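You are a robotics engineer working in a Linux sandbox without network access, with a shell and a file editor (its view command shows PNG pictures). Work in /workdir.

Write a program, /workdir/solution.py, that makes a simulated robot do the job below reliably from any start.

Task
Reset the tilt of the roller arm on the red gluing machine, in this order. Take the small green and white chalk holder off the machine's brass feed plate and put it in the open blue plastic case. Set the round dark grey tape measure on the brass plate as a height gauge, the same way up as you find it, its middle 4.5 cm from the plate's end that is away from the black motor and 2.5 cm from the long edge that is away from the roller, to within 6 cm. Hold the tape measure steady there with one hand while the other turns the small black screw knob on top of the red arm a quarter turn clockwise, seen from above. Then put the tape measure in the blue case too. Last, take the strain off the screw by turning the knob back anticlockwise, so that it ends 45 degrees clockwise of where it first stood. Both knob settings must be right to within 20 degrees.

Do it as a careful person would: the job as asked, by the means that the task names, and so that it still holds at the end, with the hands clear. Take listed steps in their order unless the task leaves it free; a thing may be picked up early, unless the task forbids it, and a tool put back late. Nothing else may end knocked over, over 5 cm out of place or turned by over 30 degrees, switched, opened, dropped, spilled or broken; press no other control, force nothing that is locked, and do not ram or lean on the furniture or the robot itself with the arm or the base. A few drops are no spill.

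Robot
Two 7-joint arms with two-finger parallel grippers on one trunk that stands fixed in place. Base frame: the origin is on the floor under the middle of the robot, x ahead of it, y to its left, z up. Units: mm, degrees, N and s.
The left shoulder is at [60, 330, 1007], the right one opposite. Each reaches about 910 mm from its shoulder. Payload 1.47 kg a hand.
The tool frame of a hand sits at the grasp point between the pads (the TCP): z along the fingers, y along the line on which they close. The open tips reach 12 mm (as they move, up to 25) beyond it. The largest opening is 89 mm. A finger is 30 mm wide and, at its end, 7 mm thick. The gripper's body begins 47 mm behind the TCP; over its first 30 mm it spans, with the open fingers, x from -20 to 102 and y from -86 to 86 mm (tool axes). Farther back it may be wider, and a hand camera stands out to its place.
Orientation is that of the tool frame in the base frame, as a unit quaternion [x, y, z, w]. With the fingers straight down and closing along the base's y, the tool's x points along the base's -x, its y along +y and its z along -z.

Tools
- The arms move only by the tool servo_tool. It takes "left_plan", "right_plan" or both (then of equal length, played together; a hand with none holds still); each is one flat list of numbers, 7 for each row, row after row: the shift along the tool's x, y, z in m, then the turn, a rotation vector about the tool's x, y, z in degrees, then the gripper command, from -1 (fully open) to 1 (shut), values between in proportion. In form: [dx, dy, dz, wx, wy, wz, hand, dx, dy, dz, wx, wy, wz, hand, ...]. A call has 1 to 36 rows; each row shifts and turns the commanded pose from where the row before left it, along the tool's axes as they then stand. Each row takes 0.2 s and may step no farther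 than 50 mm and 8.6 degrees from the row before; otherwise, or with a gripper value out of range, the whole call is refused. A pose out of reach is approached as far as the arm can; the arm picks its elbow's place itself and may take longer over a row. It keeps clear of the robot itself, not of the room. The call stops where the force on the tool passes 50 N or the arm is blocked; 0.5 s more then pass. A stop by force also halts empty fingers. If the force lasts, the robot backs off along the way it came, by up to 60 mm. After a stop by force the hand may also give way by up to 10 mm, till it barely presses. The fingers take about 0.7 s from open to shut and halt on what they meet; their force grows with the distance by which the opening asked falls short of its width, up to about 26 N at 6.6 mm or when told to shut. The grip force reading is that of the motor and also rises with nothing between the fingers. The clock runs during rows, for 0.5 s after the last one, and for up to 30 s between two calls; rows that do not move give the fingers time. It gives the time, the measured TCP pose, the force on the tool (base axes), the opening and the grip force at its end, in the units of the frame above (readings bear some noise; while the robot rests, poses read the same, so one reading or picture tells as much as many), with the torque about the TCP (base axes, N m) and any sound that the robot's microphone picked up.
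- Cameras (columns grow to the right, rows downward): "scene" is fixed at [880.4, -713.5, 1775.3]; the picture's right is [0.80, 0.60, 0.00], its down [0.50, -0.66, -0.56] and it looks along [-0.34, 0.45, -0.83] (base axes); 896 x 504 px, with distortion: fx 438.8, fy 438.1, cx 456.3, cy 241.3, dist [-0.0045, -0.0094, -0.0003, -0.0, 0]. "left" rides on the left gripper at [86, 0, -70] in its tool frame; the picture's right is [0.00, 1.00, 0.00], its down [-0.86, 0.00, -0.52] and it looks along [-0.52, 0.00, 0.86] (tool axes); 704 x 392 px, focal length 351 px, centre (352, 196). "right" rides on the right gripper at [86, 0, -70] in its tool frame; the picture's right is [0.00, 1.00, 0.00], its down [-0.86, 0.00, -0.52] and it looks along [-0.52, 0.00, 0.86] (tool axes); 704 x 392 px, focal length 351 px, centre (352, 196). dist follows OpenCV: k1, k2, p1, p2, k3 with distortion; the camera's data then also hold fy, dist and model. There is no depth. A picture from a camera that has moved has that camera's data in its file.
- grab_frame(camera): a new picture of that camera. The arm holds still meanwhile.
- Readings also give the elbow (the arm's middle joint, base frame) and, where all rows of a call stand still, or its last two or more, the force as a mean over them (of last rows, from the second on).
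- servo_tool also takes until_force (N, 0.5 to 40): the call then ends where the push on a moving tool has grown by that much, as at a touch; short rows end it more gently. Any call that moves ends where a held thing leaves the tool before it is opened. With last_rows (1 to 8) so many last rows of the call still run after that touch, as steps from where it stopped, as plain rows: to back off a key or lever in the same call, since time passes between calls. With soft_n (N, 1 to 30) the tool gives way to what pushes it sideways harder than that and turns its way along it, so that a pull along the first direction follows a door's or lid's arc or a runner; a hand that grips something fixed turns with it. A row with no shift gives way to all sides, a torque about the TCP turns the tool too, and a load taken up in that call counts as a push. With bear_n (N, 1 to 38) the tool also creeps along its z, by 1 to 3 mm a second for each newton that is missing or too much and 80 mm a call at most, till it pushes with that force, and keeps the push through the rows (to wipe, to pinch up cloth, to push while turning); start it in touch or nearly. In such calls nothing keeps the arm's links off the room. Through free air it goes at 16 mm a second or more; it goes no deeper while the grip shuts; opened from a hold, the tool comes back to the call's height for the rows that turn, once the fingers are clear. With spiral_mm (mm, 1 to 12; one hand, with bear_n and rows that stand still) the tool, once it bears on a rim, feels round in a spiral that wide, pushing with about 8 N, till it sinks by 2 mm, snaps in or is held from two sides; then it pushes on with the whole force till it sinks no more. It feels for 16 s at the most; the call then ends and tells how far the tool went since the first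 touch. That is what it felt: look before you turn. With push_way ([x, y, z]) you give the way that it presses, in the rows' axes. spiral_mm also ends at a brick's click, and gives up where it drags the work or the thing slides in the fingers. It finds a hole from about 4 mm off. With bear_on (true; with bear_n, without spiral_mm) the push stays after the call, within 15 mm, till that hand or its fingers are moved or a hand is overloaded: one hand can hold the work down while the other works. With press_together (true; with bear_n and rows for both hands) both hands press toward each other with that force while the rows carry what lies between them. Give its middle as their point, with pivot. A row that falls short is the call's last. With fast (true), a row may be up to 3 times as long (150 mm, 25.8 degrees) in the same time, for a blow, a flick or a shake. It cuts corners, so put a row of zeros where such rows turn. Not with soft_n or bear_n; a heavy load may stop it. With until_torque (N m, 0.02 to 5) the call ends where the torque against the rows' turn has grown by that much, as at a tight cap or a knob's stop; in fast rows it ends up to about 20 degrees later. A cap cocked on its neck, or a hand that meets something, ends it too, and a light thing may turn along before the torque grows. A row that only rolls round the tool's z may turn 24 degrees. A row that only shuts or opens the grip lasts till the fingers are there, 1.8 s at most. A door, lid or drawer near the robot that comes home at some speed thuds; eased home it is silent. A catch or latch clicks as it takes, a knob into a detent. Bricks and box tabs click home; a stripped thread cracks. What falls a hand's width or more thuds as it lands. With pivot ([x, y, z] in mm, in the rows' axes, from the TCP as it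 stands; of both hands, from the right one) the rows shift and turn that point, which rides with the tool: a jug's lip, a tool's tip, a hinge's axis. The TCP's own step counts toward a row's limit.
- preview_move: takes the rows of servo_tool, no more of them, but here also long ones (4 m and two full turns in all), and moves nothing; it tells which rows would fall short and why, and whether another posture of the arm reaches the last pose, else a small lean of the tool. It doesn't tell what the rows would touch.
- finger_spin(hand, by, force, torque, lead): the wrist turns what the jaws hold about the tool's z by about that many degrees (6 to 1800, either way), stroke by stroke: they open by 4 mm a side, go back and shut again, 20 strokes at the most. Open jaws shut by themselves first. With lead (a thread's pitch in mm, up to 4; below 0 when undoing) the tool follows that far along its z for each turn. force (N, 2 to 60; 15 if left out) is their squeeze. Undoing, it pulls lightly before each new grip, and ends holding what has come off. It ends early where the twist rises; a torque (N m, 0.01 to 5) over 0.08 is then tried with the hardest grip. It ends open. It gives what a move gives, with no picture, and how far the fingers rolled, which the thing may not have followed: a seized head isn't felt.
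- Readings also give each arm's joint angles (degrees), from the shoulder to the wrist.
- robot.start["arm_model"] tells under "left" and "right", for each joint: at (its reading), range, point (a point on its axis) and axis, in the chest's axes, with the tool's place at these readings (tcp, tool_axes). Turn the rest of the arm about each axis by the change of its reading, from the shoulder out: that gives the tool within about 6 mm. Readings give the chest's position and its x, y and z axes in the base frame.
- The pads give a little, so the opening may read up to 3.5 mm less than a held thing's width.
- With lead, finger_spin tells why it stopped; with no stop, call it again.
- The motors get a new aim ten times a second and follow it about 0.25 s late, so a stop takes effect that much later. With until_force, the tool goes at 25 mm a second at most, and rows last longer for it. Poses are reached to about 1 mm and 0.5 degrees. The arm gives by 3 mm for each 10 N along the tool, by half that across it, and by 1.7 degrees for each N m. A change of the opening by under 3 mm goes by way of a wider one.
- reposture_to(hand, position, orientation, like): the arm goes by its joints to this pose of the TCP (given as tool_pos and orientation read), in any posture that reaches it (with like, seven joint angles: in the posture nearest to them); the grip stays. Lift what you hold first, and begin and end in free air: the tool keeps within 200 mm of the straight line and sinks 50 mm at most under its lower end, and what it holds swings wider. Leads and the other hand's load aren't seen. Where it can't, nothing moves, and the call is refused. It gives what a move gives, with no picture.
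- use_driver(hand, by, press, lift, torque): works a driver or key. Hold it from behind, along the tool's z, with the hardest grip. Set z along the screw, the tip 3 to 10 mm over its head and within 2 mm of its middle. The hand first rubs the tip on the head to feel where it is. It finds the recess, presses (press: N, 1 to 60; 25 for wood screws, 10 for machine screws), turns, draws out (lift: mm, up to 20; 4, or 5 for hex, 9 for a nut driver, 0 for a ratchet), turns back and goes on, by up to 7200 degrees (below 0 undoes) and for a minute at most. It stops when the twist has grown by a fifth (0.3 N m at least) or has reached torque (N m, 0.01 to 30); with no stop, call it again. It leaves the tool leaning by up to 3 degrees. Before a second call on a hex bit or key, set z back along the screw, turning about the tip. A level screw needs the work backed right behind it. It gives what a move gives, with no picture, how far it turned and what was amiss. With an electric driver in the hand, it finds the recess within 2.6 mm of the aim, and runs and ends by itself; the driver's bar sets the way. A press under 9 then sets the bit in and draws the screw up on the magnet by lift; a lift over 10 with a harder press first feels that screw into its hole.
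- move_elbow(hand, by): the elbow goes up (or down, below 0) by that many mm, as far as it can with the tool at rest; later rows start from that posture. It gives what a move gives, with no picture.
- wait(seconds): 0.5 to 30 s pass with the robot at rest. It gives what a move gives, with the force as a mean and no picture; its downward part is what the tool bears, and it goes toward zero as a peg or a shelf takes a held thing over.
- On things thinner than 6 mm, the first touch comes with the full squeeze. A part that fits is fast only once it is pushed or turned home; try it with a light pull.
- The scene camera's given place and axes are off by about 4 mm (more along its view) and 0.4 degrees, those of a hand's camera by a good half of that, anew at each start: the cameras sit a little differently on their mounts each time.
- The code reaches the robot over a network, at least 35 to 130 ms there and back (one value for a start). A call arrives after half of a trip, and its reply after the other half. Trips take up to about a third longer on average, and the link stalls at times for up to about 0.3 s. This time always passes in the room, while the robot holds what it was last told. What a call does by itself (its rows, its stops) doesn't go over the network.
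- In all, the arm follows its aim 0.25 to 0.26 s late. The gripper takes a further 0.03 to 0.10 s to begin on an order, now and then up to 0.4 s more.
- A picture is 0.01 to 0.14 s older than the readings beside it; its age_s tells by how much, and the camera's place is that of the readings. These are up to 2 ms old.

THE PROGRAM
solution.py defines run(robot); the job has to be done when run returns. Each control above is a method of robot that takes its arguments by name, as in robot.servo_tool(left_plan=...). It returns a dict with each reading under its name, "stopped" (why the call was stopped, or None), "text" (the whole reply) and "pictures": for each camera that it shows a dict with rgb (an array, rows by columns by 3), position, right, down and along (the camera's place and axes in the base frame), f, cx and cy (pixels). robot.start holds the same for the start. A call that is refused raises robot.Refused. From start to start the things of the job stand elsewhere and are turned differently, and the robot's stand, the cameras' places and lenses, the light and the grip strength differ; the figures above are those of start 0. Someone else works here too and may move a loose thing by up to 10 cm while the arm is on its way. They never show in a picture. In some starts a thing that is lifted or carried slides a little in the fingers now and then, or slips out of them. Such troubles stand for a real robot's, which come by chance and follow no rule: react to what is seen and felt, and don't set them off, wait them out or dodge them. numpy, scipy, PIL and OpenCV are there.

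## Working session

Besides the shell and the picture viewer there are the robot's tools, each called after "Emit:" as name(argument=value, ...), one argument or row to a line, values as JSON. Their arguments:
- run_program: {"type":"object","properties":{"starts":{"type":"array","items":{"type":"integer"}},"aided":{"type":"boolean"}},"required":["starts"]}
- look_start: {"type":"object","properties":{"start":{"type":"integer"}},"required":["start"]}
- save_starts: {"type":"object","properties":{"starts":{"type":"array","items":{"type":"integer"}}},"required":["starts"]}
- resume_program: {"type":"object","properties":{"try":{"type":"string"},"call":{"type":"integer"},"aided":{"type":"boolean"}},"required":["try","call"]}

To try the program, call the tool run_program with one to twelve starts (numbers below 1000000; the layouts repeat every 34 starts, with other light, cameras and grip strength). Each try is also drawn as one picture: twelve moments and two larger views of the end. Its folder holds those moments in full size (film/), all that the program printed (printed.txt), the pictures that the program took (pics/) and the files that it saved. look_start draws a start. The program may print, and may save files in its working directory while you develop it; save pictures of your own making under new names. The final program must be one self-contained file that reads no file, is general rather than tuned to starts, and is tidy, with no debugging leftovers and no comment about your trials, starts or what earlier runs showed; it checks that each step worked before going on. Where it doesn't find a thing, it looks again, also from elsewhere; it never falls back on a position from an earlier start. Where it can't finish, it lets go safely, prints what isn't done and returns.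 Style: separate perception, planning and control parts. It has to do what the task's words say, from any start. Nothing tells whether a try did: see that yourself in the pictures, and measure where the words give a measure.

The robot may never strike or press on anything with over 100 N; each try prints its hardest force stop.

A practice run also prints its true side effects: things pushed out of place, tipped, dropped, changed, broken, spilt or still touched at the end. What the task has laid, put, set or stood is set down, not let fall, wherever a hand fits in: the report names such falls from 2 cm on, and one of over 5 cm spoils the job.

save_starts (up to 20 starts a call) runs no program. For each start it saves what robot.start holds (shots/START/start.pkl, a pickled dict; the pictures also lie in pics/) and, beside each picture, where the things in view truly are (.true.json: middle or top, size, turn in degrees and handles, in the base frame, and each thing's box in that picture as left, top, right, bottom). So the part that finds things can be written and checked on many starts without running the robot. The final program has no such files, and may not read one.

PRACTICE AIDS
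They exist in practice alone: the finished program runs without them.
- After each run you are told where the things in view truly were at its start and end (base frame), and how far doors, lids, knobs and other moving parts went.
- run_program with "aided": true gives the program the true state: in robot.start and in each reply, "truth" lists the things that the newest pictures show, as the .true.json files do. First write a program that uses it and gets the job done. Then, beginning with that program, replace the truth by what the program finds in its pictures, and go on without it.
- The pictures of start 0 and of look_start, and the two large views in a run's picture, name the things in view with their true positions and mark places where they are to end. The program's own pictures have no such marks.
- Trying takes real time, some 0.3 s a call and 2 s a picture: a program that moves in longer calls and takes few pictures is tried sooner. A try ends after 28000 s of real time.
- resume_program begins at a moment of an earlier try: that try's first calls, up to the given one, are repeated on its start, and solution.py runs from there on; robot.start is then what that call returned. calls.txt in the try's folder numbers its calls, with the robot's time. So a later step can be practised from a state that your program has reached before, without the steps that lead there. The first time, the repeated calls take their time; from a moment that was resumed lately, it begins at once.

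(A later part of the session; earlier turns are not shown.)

```bash
cd /workdir; cat dev/p1_shapes.py dev/p2_perception.py
```

```text
"""Reset the tilt of the roller arm on the red gluing machine.

The right hand carries the things and turns the knob; the left hand steadies the tape measure.
Lengths are in mm, angles in degrees and forces in N. The parts of this file are geometry, shapes,
perception, planning, control and the job.
"""
import itertools
from collections import namedtuple

import cv2
import numpy as np
from scipy.optimize import least_squares, minimize
from scipy.spatial.transform import Rotation


class Trouble(Exception):
    """A step did not work."""


# ======================================================================================================
# Geometry
# ======================================================================================================

X, Y, Z = np.eye(3)


def unit(v):
    return v / np.linalg.norm(v, axis=-1, keepdims=True)


def wrap(angle, period=360.0):
    return (angle + period / 2) % period - period / 2


def turn(axis, angle):
    return Rotation.from_rotvec(np.radians(angle) * np.asarray(axis, float)).as_matrix()


def azimuth(v):
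    return float(np.degrees(np.arctan2(v[1], v[0])))


def heading(angle):
    return np.array([np.cos(np.radians(angle)), np.sin(np.radians(angle)), 0.0])


def grid(xs, ys, zs):
    return np.array(list(itertools.product(*map(np.atleast_1d, (xs, ys, zs)))), float)


def ring(centre, a, b, count=24):
    """Points round the ellipse with the half axes a and b."""
    t = np.linspace(0, 2 * np.pi, count, endpoint=False)[:, None]
    return np.asarray(centre, float) + np.cos(t) * a + np.sin(t) * b


def rectangle(half_x, half_y, z, x=0.0):
    return np.array([[x + i * half_x, j * half_y, z] for i, j in ((1, 1), (-1, 1), (-1, -1), (1, -1))], float)


def loop(points):
    """The segments of a closed line through the points."""
    return np.stack([points, np.roll(points, -1, axis=0)], axis=1)


def silhouette(points, eye):
    """The segments that bound the convex hull of the points, seen from the eye."""
    along = unit(points.mean(0) - eye)
    across = np.linalg.svd(along[None])[2][1:]
    flat = (points - eye) @ across.T / ((points - eye) @ along)[:, None]
    return loop(points[cv2.convexHull((1000 * flat).astype(np.float32), returnPoints=False)[:, 0]])


class Pose:
    """A frame with origin p and axes R. Calling it takes points out of that frame."""

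    def __init__(self, p=(0, 0, 0), R=np.eye(3)):
        self.p, self.R = np.array(p, float), np.array(R, float)

    def __call__(self, points):
        return np.asarray(points, float) @ self.R.T + self.p

    def __matmul__(self, other):
        return Pose(self(other.p), self.R @ other.R)

    def local(self, points):
        return (np.asarray(points, float) - self.p) @ self.R

    def inverse(self):
        return Pose(-self.p @ self.R, self.R.T)

    def shifted(self, by):
        return Pose(self.p + by, self.R)

    def distance(self, other):
        return float(np.linalg.norm(self.p - other.p))

    def angle(self, other):
        return float(np.degrees(Rotation.from_matrix(self.R.T @ other.R).magnitude()))

    @property
    def yaw(self):
        return azimuth(self.R[:, 0])


def upright(p, yaw):
    return Pose(p, turn(Z, yaw))


class Box:
    def __init__(self, pose, xs, ys, zs):
        low, high = np.array([xs, ys, zs], float).T
        self.pose, self.half = pose @ Pose((low + high) / 2), (high - low) / 2

    def excess(self, local):
        return np.abs(local) - self.half

    def distance(self, points):
        """Signed distance of the points from the surface."""
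        q = self.excess(self.pose.local(points))
        return np.linalg.norm(np.maximum(q, 0), axis=-1) + np.minimum(q.max(-1), 0)


class Rod(Box):
    def __init__(self, pose, a, b, radius):
        a, b = np.array(a, float), np.array(b, float)
        axes = Rotation.align_vectors([b - a], [Z])[0].as_matrix()
        self.pose, self.half = pose @ Pose((a + b) / 2, axes), np.array([radius, np.linalg.norm(b - a) / 2])

    def excess(self, local):
        return np.stack([np.hypot(local[..., 0], local[..., 1]), np.abs(local[..., 2])], -1) - self.half


# ======================================================================================================
# Shapes, each in its own frame
# ======================================================================================================

class Machine:
    """Origin: the middle of the brass plate's face; x toward the motor, y toward the roller."""
    RISE = 161.0                                  # of the plate over the table
    FAR_PLATE = -3.0                              # level of the steel plate behind the roller
    GAUGE = np.array([-45.0, -5.0, 0.0])          # where the tape measure is asked to stand
    LAST_STAND = -85.0                            # with its middle any farther out, it might tip off
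    LANE = -14.0                                  # there a finger has room between it and the roller
    KNOB = np.array([170.7, -24.0, 82.0])
    ROLLER = ((-78, 49.3, 31), (131, 49.3, 31), 23.3)
    ARM = ((185, 49.3, 31), (270, 49.3, 31), 21.5)
    EDGES = np.array([[(-96, -26.7, -0.5), (90, -33.4, -0.2)], [(87.7, -30, 0), (88.7, -8, 0)],
                      [(-98.3, -25, 0), (-98.3, -8, 0)], [(-90.5, 10, 0), (-90.5, 30, 0)],
                      [(-105.7, -5, -8), (-105.7, 110, -8)], [(-88, 112.7, -4), (95, 110.5, -4)],
                      [(159, -50, 39.4), (159, 20, 39.4)], [(159, -53, 39.4), (180, -53, 39.4)]])

    @classmethod
    def outline(cls, eye):
        lines = [cls.EDGES, Knob.outline(eye - cls.KNOB, lobes=0) + cls.KNOB]
        for a, b, radius in (cls.ROLLER, cls.ARM):
            sides = silhouette(np.vstack([ring(end, radius * Y, radius * Z, 72) for end in (a, b)]), eye)
            lines.append(sides[np.abs(sides[:, 0, 0] - sides[:, 1, 0]) > 1])
        return np.concatenate(lines)

    @classmethod
    def solids(cls, pose):
        boxes = [((-97, 90), (-33, 40), (-8, 0)),             # brass plate
                 ((-106, 95), (-6, 112), (-120, -7)),         # bracket and frame
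                 ((-88, 95), (60, 112), (-10, -3)),           # steel plate
                 ((93, 130), (-14, 20), (-40, 18)),           # brass block
                 ((95, 300), (-55, 118), (-160, -8)),         # red body
                 ((159, 181), (-53, 30), (0, 40)),            # cross arm
                 ((120, 290), (72, 122), (-10, 44)),          # hinge
                 ((-200, 340), (-150, 210), (-161, -112))]    # board with insoles
        rods = [cls.ROLLER,
                ((-92, 49.3, 31), (-78, 49.3, 31), 13),       # roller cap
                ((131, 49.3, 31), (290, 49.3, 31), 23),       # red arm
                ((124, 10, 0), (124, 10, 29), 8),             # bolt
                ((153, -50, 25), (90, -50, -90), 7),          # spring
                ((206, 3, 27), (235, 6, 107), 6),             # lever
                ((170.7, -24, 40), (170.7, -24, 94), 24),     # knob
                ((266, -67, -10), (266, -67, 90), 37),        # cup
                ((336, 38, -100), (336, 38, 128), 50)]        # motor
        return [Box(pose, *box) for box in boxes] + [Rod(pose, *rod) for rod in rods]


class Knob:
    """Origin: its middle; x through one of its seven lobes."""
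    PERIOD = 360 / 7
    WIDTH = 45.0

    @staticmethod
    def outline(eye, lobes=1.0):
        t = np.linspace(0, 2 * np.pi, 84, endpoint=False)
        radius = 22.0 + 2.0 * lobes * np.cos(7 * t)
        rim = np.stack([radius * np.cos(t), radius * np.sin(t), 0 * t], -1)
        rim[:, 2] = np.where(np.sum(rim * (eye - rim), -1) > 0, -3.0, 3.0)
        return loop(rim)


class Case:
    """Origin: the middle of its floor; y along its longer side."""
    NAME = "the blue case"
    RISE = 4.0                                    # of the origin over what it stands on
    INSIDE = np.array([48.0, 56.5])
    RIM = 22.0

    @classmethod
    def outline(cls, eye):
        return silhouette(np.vstack([rectangle(51.3, 59.5, cls.RIM), rectangle(51.3, 59.5, -cls.RISE)]), eye)

    @classmethod
    def solids(cls, pose):
        (x, y), zs = cls.INSIDE, (-cls.RISE, cls.RIM)
        return [Box(pose, xs, ys, zs) for xs, ys in (((x, x + 4), (-y, y)), ((-x - 4, -x), (-y, y)),
                                                     ((-x - 4, x + 4), (y, y + 4)), ((-x - 4, x + 4), (-y - 4, -y)))]

    @classmethod
    def holds(cls, pose, shape, thing):
        corners = pose.local(thing(shape.POINTS))
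        return bool(np.all(np.abs(corners[:, :2]) < cls.INSIDE + 5) and corners[:, 2].min() < cls.RIM / 2)


class Chalk:
    """Origin: the middle of its green body; x toward the chalk tip."""
    NAME = "the chalk holder"
    RISE = 5.5
    SPAN = ((-27.5, 37.0), (-6.0, 6.0), (-5.5, 5.5))
    POINTS = grid(np.linspace(*SPAN[0], 9), SPAN[1], SPAN[2])
    LEANS = [(slope, roll) for slope in (0, -8, 8) for roll in (0, -15, 15, -30, 30)]    # that it is set down with

    @staticmethod
    def outline(eye):
        body = grid((-27.3, 27.3), (-6, 6), (-5.5, 5.5))
        return np.concatenate([loop(rectangle(24.7, 4.1, 5.5)), silhouette(body, eye)])

    @staticmethod
    def tip_outline(eye):
        return silhouette(grid((27.5, 36.5), (-4.2, 4.2), (-4, 4)), eye)

    @classmethod
    def solids(cls, pose):
        return [Box(pose, *cls.SPAN)]


class Tape:
    """Origin: its middle; z away from its flat foot, x toward the lock button."""
    NAME = "the tape measure"
    RISE = 33.5
    SPAN = ((-36.0, 36.0), (-16.0, 16.0), (-33.5, 33.5))
    POINTS = grid(np.linspace(*SPAN[0], 7), np.linspace(*SPAN[1], 3), np.linspace(*SPAN[2], 5))
    LEANS = [(0, 0)]
    BUTTON = np.array([23.0, 0.0, 29.0])

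    @classmethod
    def outline(cls, eye):
        band = [ring(y * Y, 35 * X, 34.7 * Z) for y in (-13.7, 13.7)] + [grid((-35.2, 35.2), (-14, 14), -32)]
        caps = [ring((0, y, 1.7), 23 * X, 23 * Z) for y in (-20, 20)]
        button = ring(cls.BUTTON, 8.1 * Y, 10.5 * np.cross(Y, unit(cls.BUTTON)), 16)
        seams = np.concatenate([loop(ring((0, y, 1.7), 27.7 * X, 27.7 * Z)) for y in (-16.3, 16.3)])
        marks = np.concatenate([seams, loop(button)])
        facing = np.sum(unit(marks.mean(1) * (1, 0, 1)) * unit(eye - marks.mean(1)), 1) > 0.3
        return np.concatenate([silhouette(np.vstack(band + caps + [button]), eye), marks[facing]])

    @classmethod
    def solids(cls, pose):
        return [Box(pose, *cls.SPAN)]


class Gripper:
    """Origin: the TCP; z along the fingers, y along the line on which they close."""
    WIDEST = 89.0
    HALF_WIDTH = 15.0                             # of a finger
    THICKNESS = ((0, 7), (6.9, 7), (7, 13.3), (15, 13.3), (23, 13.3), (31, 13.3), (38, 13.3), (46, 19.4),
                 (55, 27.7), (62, 34))            # of a finger, by the distance from its tip
    CAMERA = Pose((86, 0, -70), np.array([[0, 1, 0], [-0.8553, 0, -0.5181], [-0.5181, 0, 0.8553]]).T)

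    @staticmethod
    def tip(opening):
        """How far the finger tips reach beyond the TCP."""
        return np.sqrt(55.0 ** 2 - (opening / 2 - 9) ** 2) - 29.9

    @classmethod
    def finger(cls, opening, side):
        return np.vstack([grid(np.linspace(-cls.HALF_WIDTH, cls.HALF_WIDTH, 5),
                               side * (opening / 2 + np.array([0, thick])), cls.tip(opening) - back)
                          for back, thick in cls.THICKNESS])

    @classmethod
    def points(cls, opening):
        knuckle = min(86.0, 55 + 0.36 * opening)
        return np.vstack([cls.finger(opening, 1), cls.finger(opening, -1),
                          grid((-12, 0, 12), (-knuckle, knuckle), (-45, -60)),
                          grid((-28, 0, 28), np.linspace(-52, 52, 5), -47),
                          grid((-38, 38), np.linspace(-52, 52, 5), (-75, -105, -135)),
                          grid(0, (-55, 55), (-80, -110, -140)),
                          grid((60, 82, 104), (-22, 0, 22), (-50, -85)),
                          ring(-180 * Z, 50 * X, 50 * Y, 8)])


# ======================================================================================================
# Perception
# ======================================================================================================

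Sighting = namedtuple("Sighting", "pose score")


def ramp(value, low, high):
    return np.clip((value - low) / (high - low), 0, 1)


def redness(r, g, b):
    return ramp((r - np.maximum(g, b)) / (r + 20), 0.35, 0.5)


def brassiness(r, g, b):
    return ramp((np.minimum(r, g) - b) / (g + 20), 0.15, 0.3) * ramp(g / (r + 1), 0.68, 0.78)


def blueness(r, g, b):
    return ramp((b - r) / (b + 30), 0.2, 0.6)


def greenness(r, g, b):
    return ramp((g - np.maximum(r, b)) / (g + 30), 0.0, 0.2)


def lightness(r, g, b):
    return np.log(np.minimum(np.minimum(r, g), b) + 15)


def darkness(r, g, b):
    return 1 - ramp(np.maximum(np.maximum(r, g), b), 75, 110)


def greyness(r, g, b):
    top = np.maximum(np.maximum(r, g), b)
    return 1 - ramp((top - np.minimum(np.minimum(r, g), b)) / (top + 30), 0.15, 0.3)


def dullness(r, g, b):
    return greyness(r, g, b) * (1 - ramp(np.maximum(np.maximum(r, g), b), 140, 200))


class View:
    """A picture with its camera. `hidden` lists groups of points whose hulls cover the room in it."""

    def __init__(self, picture, hidden=()):
        axes = np.column_stack([picture[key] for key in ("right", "down", "along")])
        self.given = self.pose = Pose(picture["position"], Rotation.from_matrix(axes).as_matrix())
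        self.focal = np.array([picture["f"], picture.get("fy", picture["f"])])
        self.centre = np.array([picture["cx"], picture["cy"]])
        self.radial = picture.get("dist", (0, 0))[:2]
        self.raw = np.ascontiguousarray(picture["rgb"], np.uint8)
        self.rgb = cv2.GaussianBlur(self.raw.astype(np.float32), (0, 0), 0.7)
        free = np.ones(self.raw.shape[:2], np.uint8)
        for points in hidden:
            ahead = points[self.pose.local(points)[:, 2] > 10]
            cv2.fillConvexPoly(free, cv2.convexHull(self.project(ahead).astype(np.int32)), 0)
        self.free = cv2.erode(free, np.ones((13, 13), np.uint8))

    def remount(self, mount):
        self.pose = self.given @ mount

    def project(self, points):
        local = self.pose.local(points)
        flat = local[..., :2] / np.maximum(local[..., 2:], 1.0)
        r2 = np.minimum(np.sum(flat * flat, -1, keepdims=True), 2.0)
        return self.centre + self.focal * flat * (1 + self.radial[0] * r2 + self.radial[1] * r2 * r2)

    @staticmethod
    def _pick(image, pixels, method):
        at = np.clip(pixels - 0.5, -9, 9999).astype(np.float32)
        picked = cv2.remap(image, at.reshape(-1, pixels.shape[-2], 2), None, method)
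        return picked.reshape(pixels.shape[:-1] + image.shape[2:])

    def colours(self, pixels):
        return self._pick(self.rgb, pixels, cv2.INTER_LINEAR)

    def shows(self, pixels):
        return self._pick(self.free, pixels, cv2.INTER_NEAREST) > 0


def calibrate_mount(views):
    """How a hand camera sits on its mount, from the features that its pictures have in common."""
    sift, matcher = cv2.SIFT_create(1500), cv2.BFMatcher()
    features = []
    for view in views:
        keys, descriptors = sift.detectAndCompute(cv2.cvtColor(view.raw, cv2.COLOR_RGB2GRAY), view.free)
        if len(keys) > 20:
            flat = (np.array([key.pt for key in keys]) + 0.25 - view.centre) / view.focal
            features.append((view.given, unit(np.c_[flat, np.ones(len(flat))]), descriptors))

    def misses(mount, a, rays_a, b, rays_b):
        a, b = a @ mount, b @ mount
        return 350 * np.sum(unit(np.cross(b.p - a.p, rays_a @ a.R.T)) * (rays_b @ b.R.T), 1)

    def as_mount(x):
        return Pose(x[:3], turn(x[3:], 1))

    pairs = []
    for (a, rays_a, marks_a), (b, rays_b, marks_b) in itertools.combinations(features, 2):
        same = np.array([(m.queryIdx, m.trainIdx) for m, n in matcher.knnMatch(marks_a, marks_b, 2)
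                         if m.distance < 0.7 * n.distance])
        if a.distance(b) > 40 and len(same) >= 15:
            same = same[np.abs(misses(Pose(), a, rays_a[same[:, 0]], b, rays_b[same[:, 1]])) < 8]
            pairs.append((a, rays_a[same[:, 0]], b, rays_b[same[:, 1]]))

    def residuals(x):
        mount = as_mount(x)
        return np.concatenate([misses(mount, *pair) for pair in pairs] + [x * np.repeat([0.2, 1.6], 3)])

    return as_mount(least_squares(residuals, np.zeros(6), loss="cauchy", f_scale=0.4).x)


def scan(views, pattern, frame, xs, ys, yaws, count=1):
    """The best places of a colour pattern on the grid xs by ys of the frame, each with its best yaw.

    The pattern is given `at(feature, points)`, the mean of a colour feature over some points of its shape.
    """
    step, maps = xs[1] - xs[0], {}

    def level(feature, z, pad):
        if (feature, z, pad) not in maps:
            gx, gy = np.meshgrid(*(a[0] + step * np.arange(-pad, len(a) + pad) for a in (xs, ys)))
            points = frame(np.stack([gx, gy, np.full(gx.shape, z)], -1))
            total, weight = np.zeros(gx.shape, np.float32), np.zeros(gx.shape, np.float32)
            for view in views:
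                pixels = view.project(points)
                shown = view.shows(pixels)
                total += shown * feature(*np.moveaxis(view.colours(pixels), -1, 0))
                weight += shown
            maps[feature, z, pad] = np.where(weight > 0, total / np.maximum(weight, 1), np.nan)
        return maps[feature, z, pad]

    def at(feature, points, yaw):
        pad = int(np.hypot(points[:, 0], points[:, 1]).max() / step) + 1
        cells = pad + np.round(points @ turn(Z, yaw).T[:, :2] / step).astype(int)
        return sum(level(feature, z, pad)[j:j + len(ys), i:i + len(xs)]
                   for (i, j), z in zip(cells, points[:, 2])) / len(points)

    scores = np.nan_to_num([pattern(lambda feature, points: at(feature, points, yaw)) for yaw in yaws], nan=-9)
    found = []
    for _ in range(count):
        k, j, i = np.unravel_index(scores.argmax(), scores.shape)
        found.append(Sighting(frame @ upright((xs[i], ys[j], 0), yaws[k]), float(scores[k, j, i])))
        scores[np.ix_(np.abs(wrap(yaws - yaws[k])) < 25, np.abs(ys - ys[j]) < 25, np.abs(xs - xs[i]) < 25)] = -9
    return found


def edge_score(views, outline, pose, reach, contrast):
    """A function that tells, from 0 to 1, how well the outline lies on edges at poses near this one."""
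    probes = []
    for view in views:
        segments = outline(pose.local(view.pose.p))
        counts = np.ceil(np.linalg.norm(segments[:, 1] - segments[:, 0], axis=1) / 2).astype(int)
        ways = np.repeat(unit(segments[:, 1] - segments[:, 0]), counts, axis=0)
        points = np.vstack([a + (b - a) * (np.arange(n)[:, None] + 0.5) / n for (a, b), n in zip(segments, counts)])
        pixels = view.project(pose(points))
        across = reach * unit(view.project(pose(points + ways)) - pixels + 1e-9)[:, ::-1] * (1, -1)
        shown = view.shows(pixels + across) & view.shows(pixels - across)
        if shown.mean() > 0.3:
            probes.append((view, points[shown], across[shown]))

    def score(near):
        strengths = [np.zeros(1)]
        for view, points, across in probes:
            pixels = view.project(near(points))
            a, b = view.colours(np.stack([pixels + across, pixels - across]))
            strengths.append(np.tanh(np.linalg.norm(a - b, axis=1) / (contrast * (np.mean(a + b, 1) / 2 + 25))))
        return float(np.concatenate(strengths).mean())

    return score


def fit(views, outline, pose, level_known=True, reaches=(3.0, 1.5, 1.0), contrast=0.6):
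    """Shift the pose and turn it about the vertical till the outline lies on the edges in the pictures."""
    size = np.linalg.norm(outline(500 * Z), axis=-1).max()
    pixel = np.mean([view.pose.distance(pose) / view.focal[0] for view in views])
    free = 3 if level_known else 4

    def moved(x):
        return Pose(pose.p + (x[1], x[2], 0 if level_known else x[3]), turn(Z, np.degrees(x[0] / size)) @ pose.R)

    for reach in reaches:
        score = edge_score(views, outline, pose, reach, contrast)
        simplex = np.vstack([np.zeros(free), np.eye(free) * reach * pixel])
        best = minimize(lambda x: -score(moved(x)), np.zeros(free), method="Nelder-Mead",
                        options=dict(initial_simplex=simplex, xatol=0.05, fatol=1e-4))
        pose = moved(best.x)
    return Sighting(pose, edge_score(views, outline, pose, 2.0, contrast)(pose))


def span(half, step):
    return np.arange(-half, half + step / 2, step)


def machine_pattern(at):
    """A red arm in line with a bare roller, and brass beside that."""
    arm, cross_arm = grid(range(145, 280, 22), (40, 58), 48), grid(170, (-45, 5, 20), 39)
    plate, roller = grid(range(-75, 80, 30), (-20, 0), 0), grid(range(-60, 100, 30), 49, 48)
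    return (at(redness, arm) + 0.5 * at(redness, cross_arm) + at(brassiness, plate) - at(redness, roller)
            - at(redness, plate) - at(brassiness, grid(range(-75, 80, 30), -50, 0))
            - 0.5 * at(redness, grid(range(165, 180, 10), (-30, -18), 85)))


def case_pattern(at):
    """A blue rectangle with no blue round it."""
    rim = np.vstack([grid((-44, 44), span(50, 25), 12), grid(span(22, 22), (-52, 52), 12)])
    sides = [grid(s * 64, span(50, 25), 12) for s in (-1, 1)] + [grid(span(44, 22), s * 72, 12) for s in (-1, 1)]
    return at(blueness, rim) - sum(at(blueness, side) for side in sides) / 2


def tape_pattern(at):
    """A grey band with a light button and light caps, on the black table."""
    button = at(lightness, Tape.BUTTON + grid((-3, 3), (-3, 3), 0))
    crown = np.vstack([grid(x, (-8, 0, 8), z) for x, z in ((-18, 30), (-8, 34), (2, 34))])
    band = at(lightness, crown)
    caps = np.minimum(*(at(lightness, grid((-10, 0, 10), y, 24)) for y in (-18, 18)))
    around = ring(np.zeros(3), 55 * X, 40 * Y, 14)
    flanks = np.maximum(*(at(lightness, grid((-20, 0, 20), y, 24)) for y in (-32, 32)))
    steps = np.minimum([button - band, 1.5 * (band - at(lightness, around)), caps - flanks], 0.8)
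    return (steps.min(0) + steps.mean(0)) / 2 * at(greyness, crown) * at(darkness, around) ** 2


def shaded_tape_pattern(at):
    """A dull grey band with a light button, on brass or in the case."""
    crown = np.vstack([grid(x, (-9, 0, 9), z) for x, z in ((-29, 19), (-18, 30), (-8, 34), (2, 34))])
    body = np.vstack([crown, grid(29, (-12, 12), 19), grid(14, (-12, 12), 30)])
    button = at(lightness, Tape.BUTTON + grid((-3, 3), (-3, 3), 0)) - at(lightness, crown)
    around = np.vstack([grid((-25, 0, 25), (-27, 27), 19), grid((-48, 48), (-8, 8), 0)])
    steps = np.minimum([button, at(dullness, body) - at(dullness, around)], 0.8)
    return (steps.min(0) + steps.mean(0)) / 2 * at(dullness, crown)


def chalk_pattern(at):
    """A white strip in a green frame."""
    along = span(21, 7)
    strip = grid(along, 0, 5.5)
    borders = [grid(along, y, 5.5) for y in (-5.3, 5.3)] + [grid((-26.3, 26.3), (-2, 2), 5.5)]
    green = sum(at(greenness, border) for border in borders) / 3 - at(greenness, strip)
    ridge = at(lightness, strip) - np.maximum.reduce([at(lightness, border) for border in borders])
    return np.minimum(2 * green, ridge) + 0.3 * (2 * green + ridge)


def find_machine(views, shoulder):
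    """Search the arm's reach for the red machine with its brass plate, at any bench height."""
    found = [scan(views, machine_pattern, Pose((*shoulder[:2], z)), np.arange(200, 1000, 12.0), span(800, 12),
                  np.arange(0, 360, 8))[0] for z in shoulder[2] - np.arange(40, 250, 40)]
    best = max(found, key=lambda sighting: sighting.score)
    return best.pose if best.score > 1.0 else None


def fit_machine(views, rough):
    pose = max((scan(views, machine_pattern, rough.shifted(z * Z), span(40, 4), span(40, 4), span(12, 2))[0]
                for z in span(80, 10)), key=lambda sighting: sighting.score).pose
    pose = fit(views, Machine.outline, pose, level_known=False, reaches=(7, 3.5, 1.8)).pose
    score = edge_score(views, Machine.outline, pose, 2.0, 0.6)
    pose = max((pose.shifted(pose.R @ (x * X)) for x in span(40, 1.5)), key=score)
    return fit(views, Machine.outline, pose, level_known=False, reaches=(2.5, 1.5, 1))


def fit_knob(view, rough):
    """The knob's pose. Its yaw is that of some lobe."""
    plain = fit([view], lambda eye: Knob.outline(eye, lobes=0), rough, reaches=(5, 3)).pose
    starts = [plain @ upright((0, 0, 0), yaw) for yaw in np.linspace(0, Knob.PERIOD, 6, endpoint=False)]
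    best = max((fit([view], Knob.outline, start, reaches=(2, 1.2)) for start in starts),
               key=lambda sighting: sighting.score)
    return best.pose if best.score > 0.55 and best.pose.distance(rough) < 10 else None


def point_chalk(views, pose):
    """Turn the holder's pose end for end if the chalk tip shows at its other end."""
    return max((pose, pose @ upright((0, 0, 0), 180)),
               key=lambda either: edge_score(views, Chalk.tip_outline, either, 1.5, 0.6)(either))


Looks = namedtuple("Looks", "step yaws pattern_needed edges_needed")
LOOKS = {Case: Looks(4.0, np.arange(0, 180, 8), 0.45, 0.75),
         Chalk: Looks(1.3, np.arange(0, 180, 4), 0.5, 0.55),
         Tape: Looks(2.5, np.arange(0, 360, 12), 0.25, 0.6)}


def search(views, shape, pattern, frame, half_x, half_y):
    """The best sighting of a thing that rests on a patch round the origin of the frame, or None."""
    looks = LOOKS[shape]
    hints = scan(views, pattern, frame.shifted(shape.RISE * Z), span(half_x, looks.step), span(half_y, looks.step),
                 looks.yaws, count=6 if shape is Tape else 2)
    found = []
    for hint in hints:
        if hint.score > looks.pattern_needed:
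            pixel = np.mean([view.pose.distance(hint.pose) / view.focal[0] for view in views])
            pose, edges = fit(views, shape.outline, hint.pose, reaches=(max(2.5, looks.step / pixel), 1.5, 1))
            if edges > looks.edges_needed:
                found.append(Sighting(pose, edges + 0.3 * hint.score))
    return max(found, key=lambda sighting: sighting.score, default=None)


def find(views, shape, scene, middle, half):
    """The pose of a loose thing on any surface within `half` of the middle, or None."""
    patterns = {Case: case_pattern, Chalk: chalk_pattern, Tape: tape_pattern}
    patches = [(views, patterns[shape], Pose((*middle[:2], scene.table)), half, half)]
    if shape is not Case:
        patterns[Tape] = shaded_tape_pattern
        machine = scene.machine
        near_side = [view for view in views if machine.local(view.pose.p)[1] < 50]
        far_side = [view for view in views if machine.local(view.pose.p)[1] > 50]
        raised = [(near_side, machine, 110, 42), (far_side, machine @ Pose((0, 95, Machine.FAR_PLATE)), 110, 28)]
        if Case in scene.things:
            raised.append((views, scene.things[Case], *Case.INSIDE))
        patches += [(some, patterns[shape], frame, x, y) for some, frame, x, y in raised
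                    if some and np.all(np.abs(frame.local(middle)[:2]) < (x + half, y + half))]
    found = [search(some, shape, *patch) for some, *patch in patches]
    best = max(filter(None, found), key=lambda sighting: sighting.score, default=None)
    if best and shape is Chalk:
        return point_chalk(views, best.pose)
    return best and best.pose


def confirm(view, shape, pose):
    """The pose refined, if the picture shows the thing still there; else None."""
    seen = fit([view], shape.outline, pose, reaches=(4, 2, 1.2))
    still = seen.pose.distance(pose) < 5 and seen.pose.angle(pose) < 6
    return seen.pose if still and seen.score > LOOKS[shape].edges_needed - 0.08 else None
```

```bash
cd /workdir; cat dev/p3_planning.py dev/p4_control.py
```

```text
# ======================================================================================================
# Planning
# ======================================================================================================

Grasp = namedtuple("Grasp", "tool opening width held score")      # held: the thing's pose in the tool frame
Spot = namedtuple("Spot", "tool thing score")
HOVER = 65.0        # how far from a thing the hand stops for its last look
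EASE = 10.0         # how much the fingers open to let go


class Scene:
    """What is known of the room."""

    def __init__(self, machine):
        self.machine, self.table, self.things = machine, machine.p[2] - Machine.RISE, {}

    def solids(self, without=None):
        table = Box(Pose(), (-2000, 2000), (-2000, 2000), (0, self.table))
        loose = [solid for shape, pose in self.things.items() if shape is not without for solid in shape.solids(pose)]
        return [table] + Machine.solids(self.machine) + loose


def clearance(points, solids, floor=None, cap=40.0):
    """The least distance from the solids of each set of points. The surface at level `floor` is left out."""
    points = np.array(points, float)
    if floor is not None:
        points[..., 2] = np.maximum(points[..., 2], floor + 8)
    flat = points.reshape(-1, 3)
    middle = flat.mean(0)
    spread = np.linalg.norm(flat - middle, axis=1).max()
    least = np.full(points.shape[:-2], cap)
    for solid in solids:
        if solid.distance(middle) < spread + cap:
            least = np.minimum(least, solid.distance(points).min(-1))
    return least


def tool_axes(facing, pitch=0.0, roll=0.0):
    """Fingers down with the camera toward `facing`; the pitch swings the fingers that way."""
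    return turn(Z, facing) @ turn(Y, -pitch) @ turn(X, roll) @ np.diag([1.0, -1.0, -1.0])


def lean_and_facing(R):
    axis = np.cross(-Z, R[:, 2])
    lean = np.degrees(np.arctan2(np.linalg.norm(axis), -R[2, 2])) * unit(axis + 1e-12)
    return lean, azimuth(turn(lean, -1) @ R[:, 0])


def between(a, b, step, angle_step):
    """Poses from a to b in small steps; the wrist never rolls round the back."""
    (lean_a, facing_a), (lean_b, facing_b) = lean_and_facing(a.R), lean_and_facing(b.R)
    swing = np.hypot(np.linalg.norm(lean_b - lean_a), facing_b - facing_a)
    count = int(max(a.distance(b) / step, swing / angle_step)) + 1
    return [Pose(a.p + t * (b.p - a.p),
                 turn(lean_a + t * (lean_b - lean_a), 1) @ tool_axes(facing_a + t * (facing_b - facing_a)))
            for t in np.arange(1, count + 1) / count]


class Arm:
    """What an arm can reach."""
    STRETCH = (205.0, 648.9)                      # of the wrist from the shoulder
    HAND, OFFSET = 247.0, 76.0                    # of the TCP from the wrist, along the tool and across it

    def __init__(self, start, side):
        chest = Pose(start["chest position"], np.transpose(start["chest axes"]))
        self.shoulder = chest(start["arm_model"][side]["point"][1])

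    def bearing(self, point):
        return azimuth(point - self.shoulder)

    def stretch(self, point, R):
        out = point - self.shoulder
        along = out @ R[:, 2]
        return np.hypot(along - self.HAND, np.sqrt(np.sum(out * out, -1) - along ** 2) - self.OFFSET)

    def reaches(self, point, R, spare=5.0):
        stretch = self.stretch(point, R)
        return (stretch > self.STRETCH[0]) & (stretch < self.STRETCH[1] - spare)

    def wrist_roll(self, tool):
        return abs(wrap(lean_and_facing(tool.R)[1] - self.bearing(tool.p)))

    def within_reach(self, tool, spare=4.0):
        """The pose, drawn in toward the shoulder or pushed out as far as needed."""
        way = heading(self.bearing(tool.p)) * np.sign(np.mean(self.STRETCH) - self.stretch(tool.p, tool.R))
        shifts = np.arange(0, 300, 1.0)[:, None] * way
        return tool.shifted(shifts[np.argmax(self.reaches(tool.p + shifts, tool.R, spare))])


def plan_look(arm, eye, target, facing=None):
    """The tool pose whose camera, at the eye or as near as it gets, has the target just above the fingers."""
    up = heading(arm.bearing(target) if facing is None else facing)
    for _ in range(60):
        along = unit(target - eye)
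        down = -unit(up - along * (up @ along))
        camera = Pose(eye, np.column_stack([np.cross(down, along), down, along]) @ turn(X, -8))
        tool = camera @ Pose(Gripper.CAMERA.p, Rotation.from_matrix(Gripper.CAMERA.R).as_matrix()).inverse()
        if arm.reaches(tool.p, tool.R, spare=14):
            break
        eye = eye + 5 * unit(arm.within_reach(tool, spare=15).p - tool.p + 1e-9)
    return tool


def plan_route(arm, start, goal, points, solids, step):
    """The lowest way from start to goal that keeps the points, given in the tool frame, clear."""
    ends = clearance([start(points), goal(points)], solids)
    for level in [0] + list(min(start.p[2], goal.p[2]) + np.arange(40, 520, 40)):
        raised = [arm.within_reach(end.shifted(max(0, level - end.p[2]) * Z)) for end in (start, goal)]
        corners = [start] + [corner for corner, end in zip(raised, (start, goal)) if level > end.p[2]] + [goal]
        route = [pose for a, b in zip(corners, corners[1:]) for pose in between(a, b, step, 7)]
        route = [arm.within_reach(pose, spare=2) for pose in route[:-1]] + [goal]
        from_ends = np.array([[pose.distance(start), pose.distance(goal)] for pose in route])
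        needed = np.minimum(28, (ends - 2 + 0.2 * from_ends).min(1))
        if np.all(clearance([pose(points) for pose in route], solids) >= needed):
            return route
    raise Trouble("there is no clear way for the hand")


def plan_approach(arm, tool, points, solids, floor):
    """Where to hover before going in to the tool pose in a straight line, and that line's clearance."""
    options = []
    for back in (Z, -tool.R[:, 2], unit(Z - 0.4 * heading(arm.bearing(tool.p)))):
        if arm.reaches(tool.p + HOVER * back, tool.R) and abs(back @ tool.R[:, 1]) < 0.25:
            line = [tool(points) + length * back for length in (0, 6, 12, 20, 30, 45, HOVER)]
            options.append((float(clearance(line, solids, floor, cap=8.0).min()), tool.shifted(HOVER * back)))
    return max(options, key=lambda option: round(option[0], 1), default=(-np.inf, None))


def plan_lift(arm, tool, points, solids, floor):
    """Two legs that take the points out from under whatever overhangs them, then up."""
    ways = [Z] + [unit(Z + out * heading(yaw)) for out in (0.5, 1.2, 4) for yaw in range(0, 360, 30)]
    options = []
    for way in ways:
        for length in (15, 30):
            corner = tool.shifted(length * way)
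            top = arm.within_reach(corner.shifted(HOVER * Z))
            if arm.reaches(corner.p, tool.R, spare=2):
                line = [pose(points) for a, b in ((tool, corner), (corner, top)) for pose in between(a, b, 6, 9)]
                gaps = clearance(line, solids, floor, cap=7.0)
                options.append((gaps.min() + 0.3 * gaps.mean() + way[2] - length / 100, corner, top))
        if options and options[0][0] > 9:
            break
    if not options:
        raise Trouble("the arm cannot lift from there")
    return max(options, key=lambda option: option[0])[1:]


def solids_round(scene, shape):
    """The solids that a hand must avoid at a thing, and the level that it rests on."""
    pose = scene.things[shape]
    solids = [solid for solid in scene.solids(without=shape) if solid.distance(pose.p) > 0]
    return solids, pose.p[2] - shape.RISE


def chalk_grasps(arm, scene, least_room, least_pad):
    """Grasps across the holder or from end to end, with that much room and pad area at least; best first."""
    chalk = scene.things[Chalk]
    solids, floor = solids_round(scene, Chalk)
    (back, front), (left, right), zs = Chalk.SPAN
    heights = np.linspace(*zs, 12)
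    ways = [(yaw, right - left, 0.0, span(24, 6), (0, -6, 6, -12, 12), 0.0,
             [grid(np.arange(back, 27, 2), y, heights) for y in (left, right)]) for yaw in (0, 180)]
    ways += [(yaw, front - back, (front + back) / 2, span(12, 3), (0, -3, 3), 2.0,
              [grid(x, span(5, 2), heights) for x in (back, front)]) for yaw in (90, -90)]
    grasps = []
    for yaw, width, middle, offsets, rolls, cost, faces in ways:
        facing, tip = wrap(chalk.yaw + yaw), Gripper.tip(width)
        if abs(wrap(facing - arm.bearing(chalk.p))) > 120:
            continue
        for pitch, roll in itertools.product(range(-50, 51, 10), rolls):
            R = tool_axes(facing, pitch, roll)
            places = chalk(middle * X) + offsets[:, None] * heading(facing) - tip * R[:, 2]
            places[:, 2] = floor + 1.5 - (Gripper.points(width) @ R.T)[:, 2].min()
            places = places[arm.reaches(places, R)]
            if not len(places):
                continue
            on_pads = [(chalk(face) - places[:, None]) @ R for face in faces]
            pad = np.minimum(*(2 * np.sum((np.abs(q[..., 0]) < Gripper.HALF_WIDTH) & (q[..., 2] < tip), 1)
                               for q in on_pads))
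            for gap in (7.0, 4.0):
                room = clearance(Gripper.points(width + 2 * gap) @ R.T + places[:, None], solids, floor, cap=gap)
                off_middle = np.linalg.norm((places + tip * R[:, 2] - chalk.p)[:, :2], axis=1)
                scores = (np.minimum(room, 6) + np.minimum(pad, 200) / 50 - cost - off_middle / 20
                          - abs(pitch) / 50 - abs(roll) / 10 - abs(wrap(facing - arm.bearing(chalk.p))) / 150)
                good = (room >= least_room) & (pad >= least_pad)
                if good.any():
                    best = np.argmax(np.where(good, scores, -np.inf))
                    tool = Pose(places[best], R)
                    grasps.append(Grasp(tool, width + 2 * gap, width, tool.inverse() @ chalk, scores[best]))
    return sorted(grasps, key=lambda grasp: -grasp.score)


def plan_drag(arm, scene):
    """Where shut finger tips are to press on the holder, and the shift that takes it to free plate; or None."""
    chalk, machine = scene.things[Chalk], scene.machine
    x, y, z = machine.local(chalk.p)
    shift = machine.R @ (np.clip(x, -45, 25) - x, (max(y, 103) if y > 50 else -7) - y, 0)
    if z < -10 or np.linalg.norm(shift) < 6:
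        return None
    solids, floor = solids_round(scene, Chalk)
    points, options = Gripper.points(0), []
    leans = [(pitch, 0) for pitch in (10, 20, 30, 40)] + [(0, roll) for roll in range(-30, 31, 5)]
    for yaw, (pitch, roll) in itertools.product(range(0, 360, 30), leans):
        R = tool_axes(wrap(chalk.yaw + yaw), pitch, roll)
        edge = grid(-15 if pitch else (-12, 0, 12), 7 * np.sign(roll), Gripper.tip(0)) @ R.T
        along = np.repeat((0, -12, 12), len(edge))
        places = chalk(along[:, None] * X + Chalk.RISE * Z) - np.tile(edge, (3, 1))
        able = arm.reaches(places, R) & arm.reaches(places + 30 * Z, R) & arm.reaches(places + shift, R)
        if able.any() and arm.wrist_roll(Pose(chalk.p, R)) < 120:
            room = np.minimum(*(clearance(points @ R.T + places[able, None] + by, solids, floor, cap=6.0)
                                for by in (0, shift)))
            options += [(gap - abs(off) / 10 - (pitch + abs(roll)) / 30, Pose(place, R))
                        for gap, off, place in zip(room, along[able], places[able]) if gap > 1.5]
    return (max(options, key=lambda option: option[0])[1], shift) if options else None


def tape_grasps(arm, scene):
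    """Grasps from above on the flat sides of the standing tape measure; best first."""
    tape = scene.things[Tape]
    solids, floor = solids_round(scene, Tape)
    width, grasps = Tape.SPAN[1][1] - Tape.SPAN[1][0], []
    for yaw, pitch, height, gap in itertools.product((0, 180), range(-20, 51, 10), (10, 18), (14.0, 7.0)):
        R = tool_axes(wrap(tape.yaw + yaw), pitch)
        tool = Pose(tape(height * Z) - 5 * R[:, 2], R)
        if arm.reaches(tool.p, R) and arm.wrist_roll(tool) < 120:
            room = float(clearance(tool(Gripper.points(width + 2 * gap)), solids, floor, cap=8.0))
            score = min(room, gap) + gap / 10 - abs(pitch - 10) / 30 - height / 10 - arm.wrist_roll(tool) / 100
            if room > 1.5:
                grasps.append(Grasp(tool, width + 2 * gap, width, tool.inverse() @ tape, score))
    return sorted(grasps, key=lambda grasp: -grasp.score)


def spots_in_case(arm, case, shape, grasp):
    """For each way to set a held thing down in the case: the tool's axes, and in rows its places,
    their room to the walls, and the points of fingers and thing that are then below the rim."""
    body = grasp.held(shape.POINTS)
    hand = np.vstack([Gripper.points(grasp.width + EASE), Gripper.points(grasp.width)])
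    for yaw, (slope, roll) in itertools.product(range(0, 360, 10), shape.LEANS):
        R = case.R @ turn(Z, yaw) @ turn(Y, slope) @ turn(X, roll) @ grasp.held.R.T
        if R[2, 2] > -0.6 or not arm.reaches(case.p + 30 * Z, R, spare=-40):
            continue
        wrist_roll = arm.wrist_roll(Pose(case.p, R))
        inner = case.R.T @ R
        thing_low, hand_low = (body @ inner[2]).min(), (hand @ inner[2]).min()
        if wrist_roll > 115 or thing_low - hand_low > 4:
            continue
        points = np.vstack([body, hand]) @ inner.T - min(thing_low, hand_low) * Z
        low = points[points[:, 2] < Case.RIM + 6]
        least, most = -Case.INSIDE - low[:, :2].min(0), Case.INSIDE - low[:, :2].max(0)
        if np.any(most - least < 6):
            continue
        inset = np.minimum(6, (most - least) / 2)
        shifts = grid(*np.linspace(least + inset, most - inset, 5).T, 0)
        places = case(shifts - min(thing_low, hand_low) * Z)
        able = arm.reaches(places, R) & arm.reaches(places + 45 * Z, R)
        if able.any():
            cost = abs(slope) / 8 + abs(roll) / 30 + wrist_roll / 150
            room = np.minimum(shifts[:, :2] - least, most - shifts[:, :2]).min(1)
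            yield R, places[able], room[able], case(low + shifts[able, None]), cost


def tape_room(arm, case):
    """A function that tells for sets of points how far the tape measure could stay from them in the case."""
    stands = []
    for pitch in (10, 30, 40):
        held = Pose(14 * Z, tool_axes(0, pitch)).inverse()
        for R, places, _, _, _ in spots_in_case(arm, case, Tape, Grasp(None, None, 32.0, held, 0)):
            stands += [Pose(place, R) @ held for place in places[::2]]
    stands = {(*np.round(stand.p[:2] / 5), round(stand.yaw / 10) % 18): stand for stand in stands}.values()
    origins = np.array([stand.p[:2] for stand in stands]).reshape(-1, 2)
    axes = np.array([stand.R[:2, :2] for stand in stands]).reshape(-1, 2, 2)

    def room(points):
        local = np.einsum("nskj,kji->nski", points[:, :, None, :2] - origins, axes)
        return (np.abs(local) - np.array(Tape.SPAN)[:2, 1]).max(-1).min(1).max(-1, initial=-99)

    return room


def plan_stow(arm, scene, shape, grasp, room_left=None):
    """The best spot in the case for the held thing, or None. It keeps clear of what is in there or will be."""
    others = [solid for other in (Chalk, Tape) if other is not shape and other in scene.things
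              for solid in other.solids(scene.things[other])]
    axis = grasp.held(grid(np.linspace(*shape.SPAN[0], 5), 0, 0))
    best = None
    for R, places, room, low, cost in spots_in_case(arm, scene.things[Case], shape, grasp):
        if best and 6 + 4 - cost <= best.score:
            continue
        apart = room_left(axis @ R.T + places[:, None]) - 6 if room_left else clearance(low, others)
        scores = np.minimum(np.minimum(room, apart), 6) + np.minimum(apart, 16) / 4 - cost
        k = np.argmax(scores)
        if apart[k] > 0 and (not best or scores[k] > best.score):
            best = Spot(Pose(places[k], R), Pose(places[k], R) @ grasp.held, scores[k])
    return best


def plan_stand(arm, scene, grasp, stands):
    """The best of the given poses on the plate for the held tape measure, or None; they come best first."""
    solids, spots = scene.solids(without=Tape), []
    points = Gripper.points(grasp.width + EASE)
    for rank, stand in enumerate(stands):
        for thing in (stand, stand @ upright((0, 0, 0), 180)):
            tool = thing @ grasp.held.inverse()
            if arm.reaches(tool.p, tool.R) and arm.reaches(tool.p + 25 * Z, tool.R) and arm.wrist_roll(tool) < 90:
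                room = float(clearance(tool(points), solids, stand.p[2] - Tape.RISE, cap=5.0))
                if room > 1.5:
                    spots.append(Spot(tool, thing, room - rank))
    return max(spots, key=lambda spot: spot.score, default=None)


def plan_pick(arm, scene, shape, grasps, plan_spot):
    """Of the grasps, the best that can be got into and also has a spot to go to; with its hover pose."""
    solids, floor = solids_round(scene, shape)
    best, best_score, tried = None, -np.inf, set()
    for grasp in grasps:
        kind = tuple(np.round(grasp.tool.R.ravel(), 2))
        if kind in tried or (best and len(tried) >= 8):
            continue
        room, hover = plan_approach(arm, grasp.tool, Gripper.points(grasp.opening), solids, floor)
        if room > 1.5:
            tried.add(kind)
            spot = plan_spot(grasp)
            if spot and grasp.score + spot.score + min(room, 4) > best_score:
                best, best_score = (grasp, hover), grasp.score + spot.score + min(room, 4)
    return best


def gauge_stand(machine, holder, x):
    """The pose of the tape measure at x along the plate, edge on to the arm that is to hold it."""
    middle = machine((x, Machine.LANE, Tape.RISE))
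    return upright(middle, holder.bearing(middle))


def plan_pinch(arm, tape):
    """The pose in which the outstretched arm has its finger tips farthest along the tape measure's sides,
    and how far along that is."""
    facing = tape.yaw + 180 * (abs(wrap(tape.yaw - arm.bearing(tape.p))) > 90)
    R, way = tool_axes(wrap(facing), 66), heading(facing)
    places = tape.p - 2 * Z - np.arange(25, 250, 0.25)[:, None] * way
    tool = Pose(places[np.argmax(arm.reaches(places, R, spare=0.3))], R)
    if not arm.reaches(tool.p, R, spare=0):
        return tool, -np.inf
    return tool, float(np.max((tool(Gripper.finger(32, 1)) - tape.p) @ way)) + Tape.SPAN[0][1]


def plan_gauge(machine, holder):
    """The stand nearest to the asked one at which the holding hand gets a good pinch, or the last safe one."""
    for x in np.arange(Machine.GAUGE[0], Machine.LAST_STAND - 0.1, -1):
        stand = gauge_stand(machine, holder, x)
        if plan_pinch(holder, stand)[1] >= 11:
            break
    return stand


def plan_stroke(arm, knob, angle):
    """Poses that turn the knob clockwise by the angle, about its upright axis."""
    middle = arm.bearing(knob.p) + 6
    facings = np.linspace(middle + angle / 2, middle - angle / 2, int(abs(angle) / 3) + 2)
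    for pitch in (50, 55, 60, 65):
        poses = [Pose(knob(2 * Z), tool_axes(facing, pitch)) for facing in facings]
        if all(arm.reaches(pose.p + up * Z, pose.R) for pose in poses for up in (0, HOVER)):
            return poses
    raise Trouble("the knob is out of reach")


# ======================================================================================================
# Control
# ======================================================================================================

class Hand:
    """Moves one arm and its gripper, and keeps their newest readings."""
    POSTURE = (30.0, 0.0, 80.0, 0.0, 50.0, 0.0)       # of the joints after the first: elbow up, wrist straight

    def __init__(self, robot, side):
        self.robot, self.side, self.arm = robot, side, Arm(robot.start, side)
        self.command = -1.0
        self.mount = Pose()
        self.load = None                              # the Grasp, while a thing is held
        self.load_points = np.zeros((0, 3))
        self._read(robot.start)

    def _read(self, reply):
        side = self.side
        self.pose = Pose(reply[side + "_tool_pos"], Rotation.from_quat(reply[side + "_orientation"]).as_matrix())
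        self.opening = reply[side + "_opening"]
        return reply.get("stopped")

    def _servo(self, rows, **options):
        plan = [float(value) for row in rows for value in (*row, self.command)]
        return self._read(self.robot.servo_tool(**{self.side + "_plan": plan}, **options))

    def _play(self, poses, **options):
        """Go through closely spaced poses. Returns why the arm was stopped, or None."""
        for first in range(0, len(poses), 34):
            ahead = between(self.pose, poses[first], 48, 8)[:-1] + poses[first:first + 34]
            steps = [a.inverse() @ b for a, b in zip([self.pose] + ahead, ahead)]
            rows = [(*step.p / 1000, *Rotation.from_matrix(step.R).as_rotvec(degrees=True)) for step in steps]
            stopped = self._servo(rows[:36], **options)
            if stopped:
                return stopped
        return None

    @property
    def points(self):
        return np.vstack([Gripper.points(self.opening), self.load_points])

    def has_load(self):
        """Whether the fingers still stand apart by the held thing's width. If not, the hand counts as empty."""
        if self.load:
            self._read(self.robot.wait(seconds=0.5))
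            if self.opening < min(self.load.width - 5, 20):
                self.load, self.load_points = None, np.zeros((0, 3))
        return self.load is not None

    def _check(self, stopped):
        if self.load and (stopped or abs(self.opening - self.load.width) > 4) and not self.has_load():
            raise Trouble("the thing slipped out of the fingers")

    def follow(self, poses):
        stopped = self._play(poses)
        self._check(stopped)
        if stopped:
            raise Trouble(f"the {self.side} arm was stopped: {stopped}")
        if self.pose.distance(poses[-1]) > 8 or self.pose.angle(poses[-1]) > 5:
            raise Trouble(f"the {self.side} arm fell short of its aim")

    def move(self, goal, step=20.0):
        self.follow(between(self.pose, goal, step, 7))

    def settle(self, goal):
        """Move, and make up for what the arm misses."""
        for _ in range(3):
            if self.pose.distance(goal) > 0.6 or self.pose.angle(goal) > 0.5:
                self.move(goal, step=10)

    def feel(self, goal, force, step=4.0):
        """Move slowly to the goal. Returns whether the hand touched something first."""
        stopped = self._play(between(self.pose, goal, step, 2), until_force=force)
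        self._check(stopped)
        return bool(stopped)

    def slide(self, shift, force):
        """Move sideways while pressing down with the force."""
        self._play(between(self.pose, self.pose.shifted(shift), 2.5, 2), bear_n=force,
                   push_way=(self.pose.R.T @ -Z).tolist())

    def travel(self, goal, solids):
        """Go round the solids to the goal; by the joints, if the arm's posture is in the way."""
        try:
            self.follow(plan_route(self.arm, self.pose, goal, self.points, solids, 22 if self.load else 40))
        except Trouble:
            if self.load or clearance([self.pose(self.points)], solids, cap=70.0)[0] < 70:
                raise
            self.swing(self.arm.within_reach(Pose((*goal.p[:2], max(goal.p[2], self.pose.p[2])), goal.R)))
            self.move(goal)

    def swing(self, goal):
        """Go by the joints, through free air only."""
        like = [self.arm.bearing(goal.p), *self.POSTURE]
        try:
            stopped = self._read(self.robot.reposture_to(
                hand=self.side, position=goal.p.tolist(), like=like,
                orientation=Rotation.from_matrix(goal.R).as_quat().tolist()))
        except self.robot.Refused as refusal:
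            stopped = str(refusal)
        if stopped:
            raise Trouble(f"the {self.side} arm could not swing over: {stopped}")

    def open(self, width):
        self.load, self.load_points = None, np.zeros((0, 3))
        command = float(np.clip(1 - 2 * width / Gripper.WIDEST, -1, 1))
        if command != self.command or abs(self.opening - width) > 2:
            self.command = command
            self._servo([np.zeros(6)] * 2)

    def shut(self):
        """Shut the fingers; returns the width of what they met."""
        self.command = 1.0
        self._servo([np.zeros(6)] * 3)
        return self.opening

    def take(self, shape, grasp):
        self.load, self.load_points = grasp, grasp.held(shape.POINTS)

    def look(self):
        hidden = [Gripper.finger(self.opening, side) for side in (1, -1)] + [self.load_points] * bool(self.load)
        view = View(self.robot.grab_frame(camera=self.side)["pictures"][self.side], [self.pose(p) for p in hidden])
        view.remount(self.mount)
        return view
```

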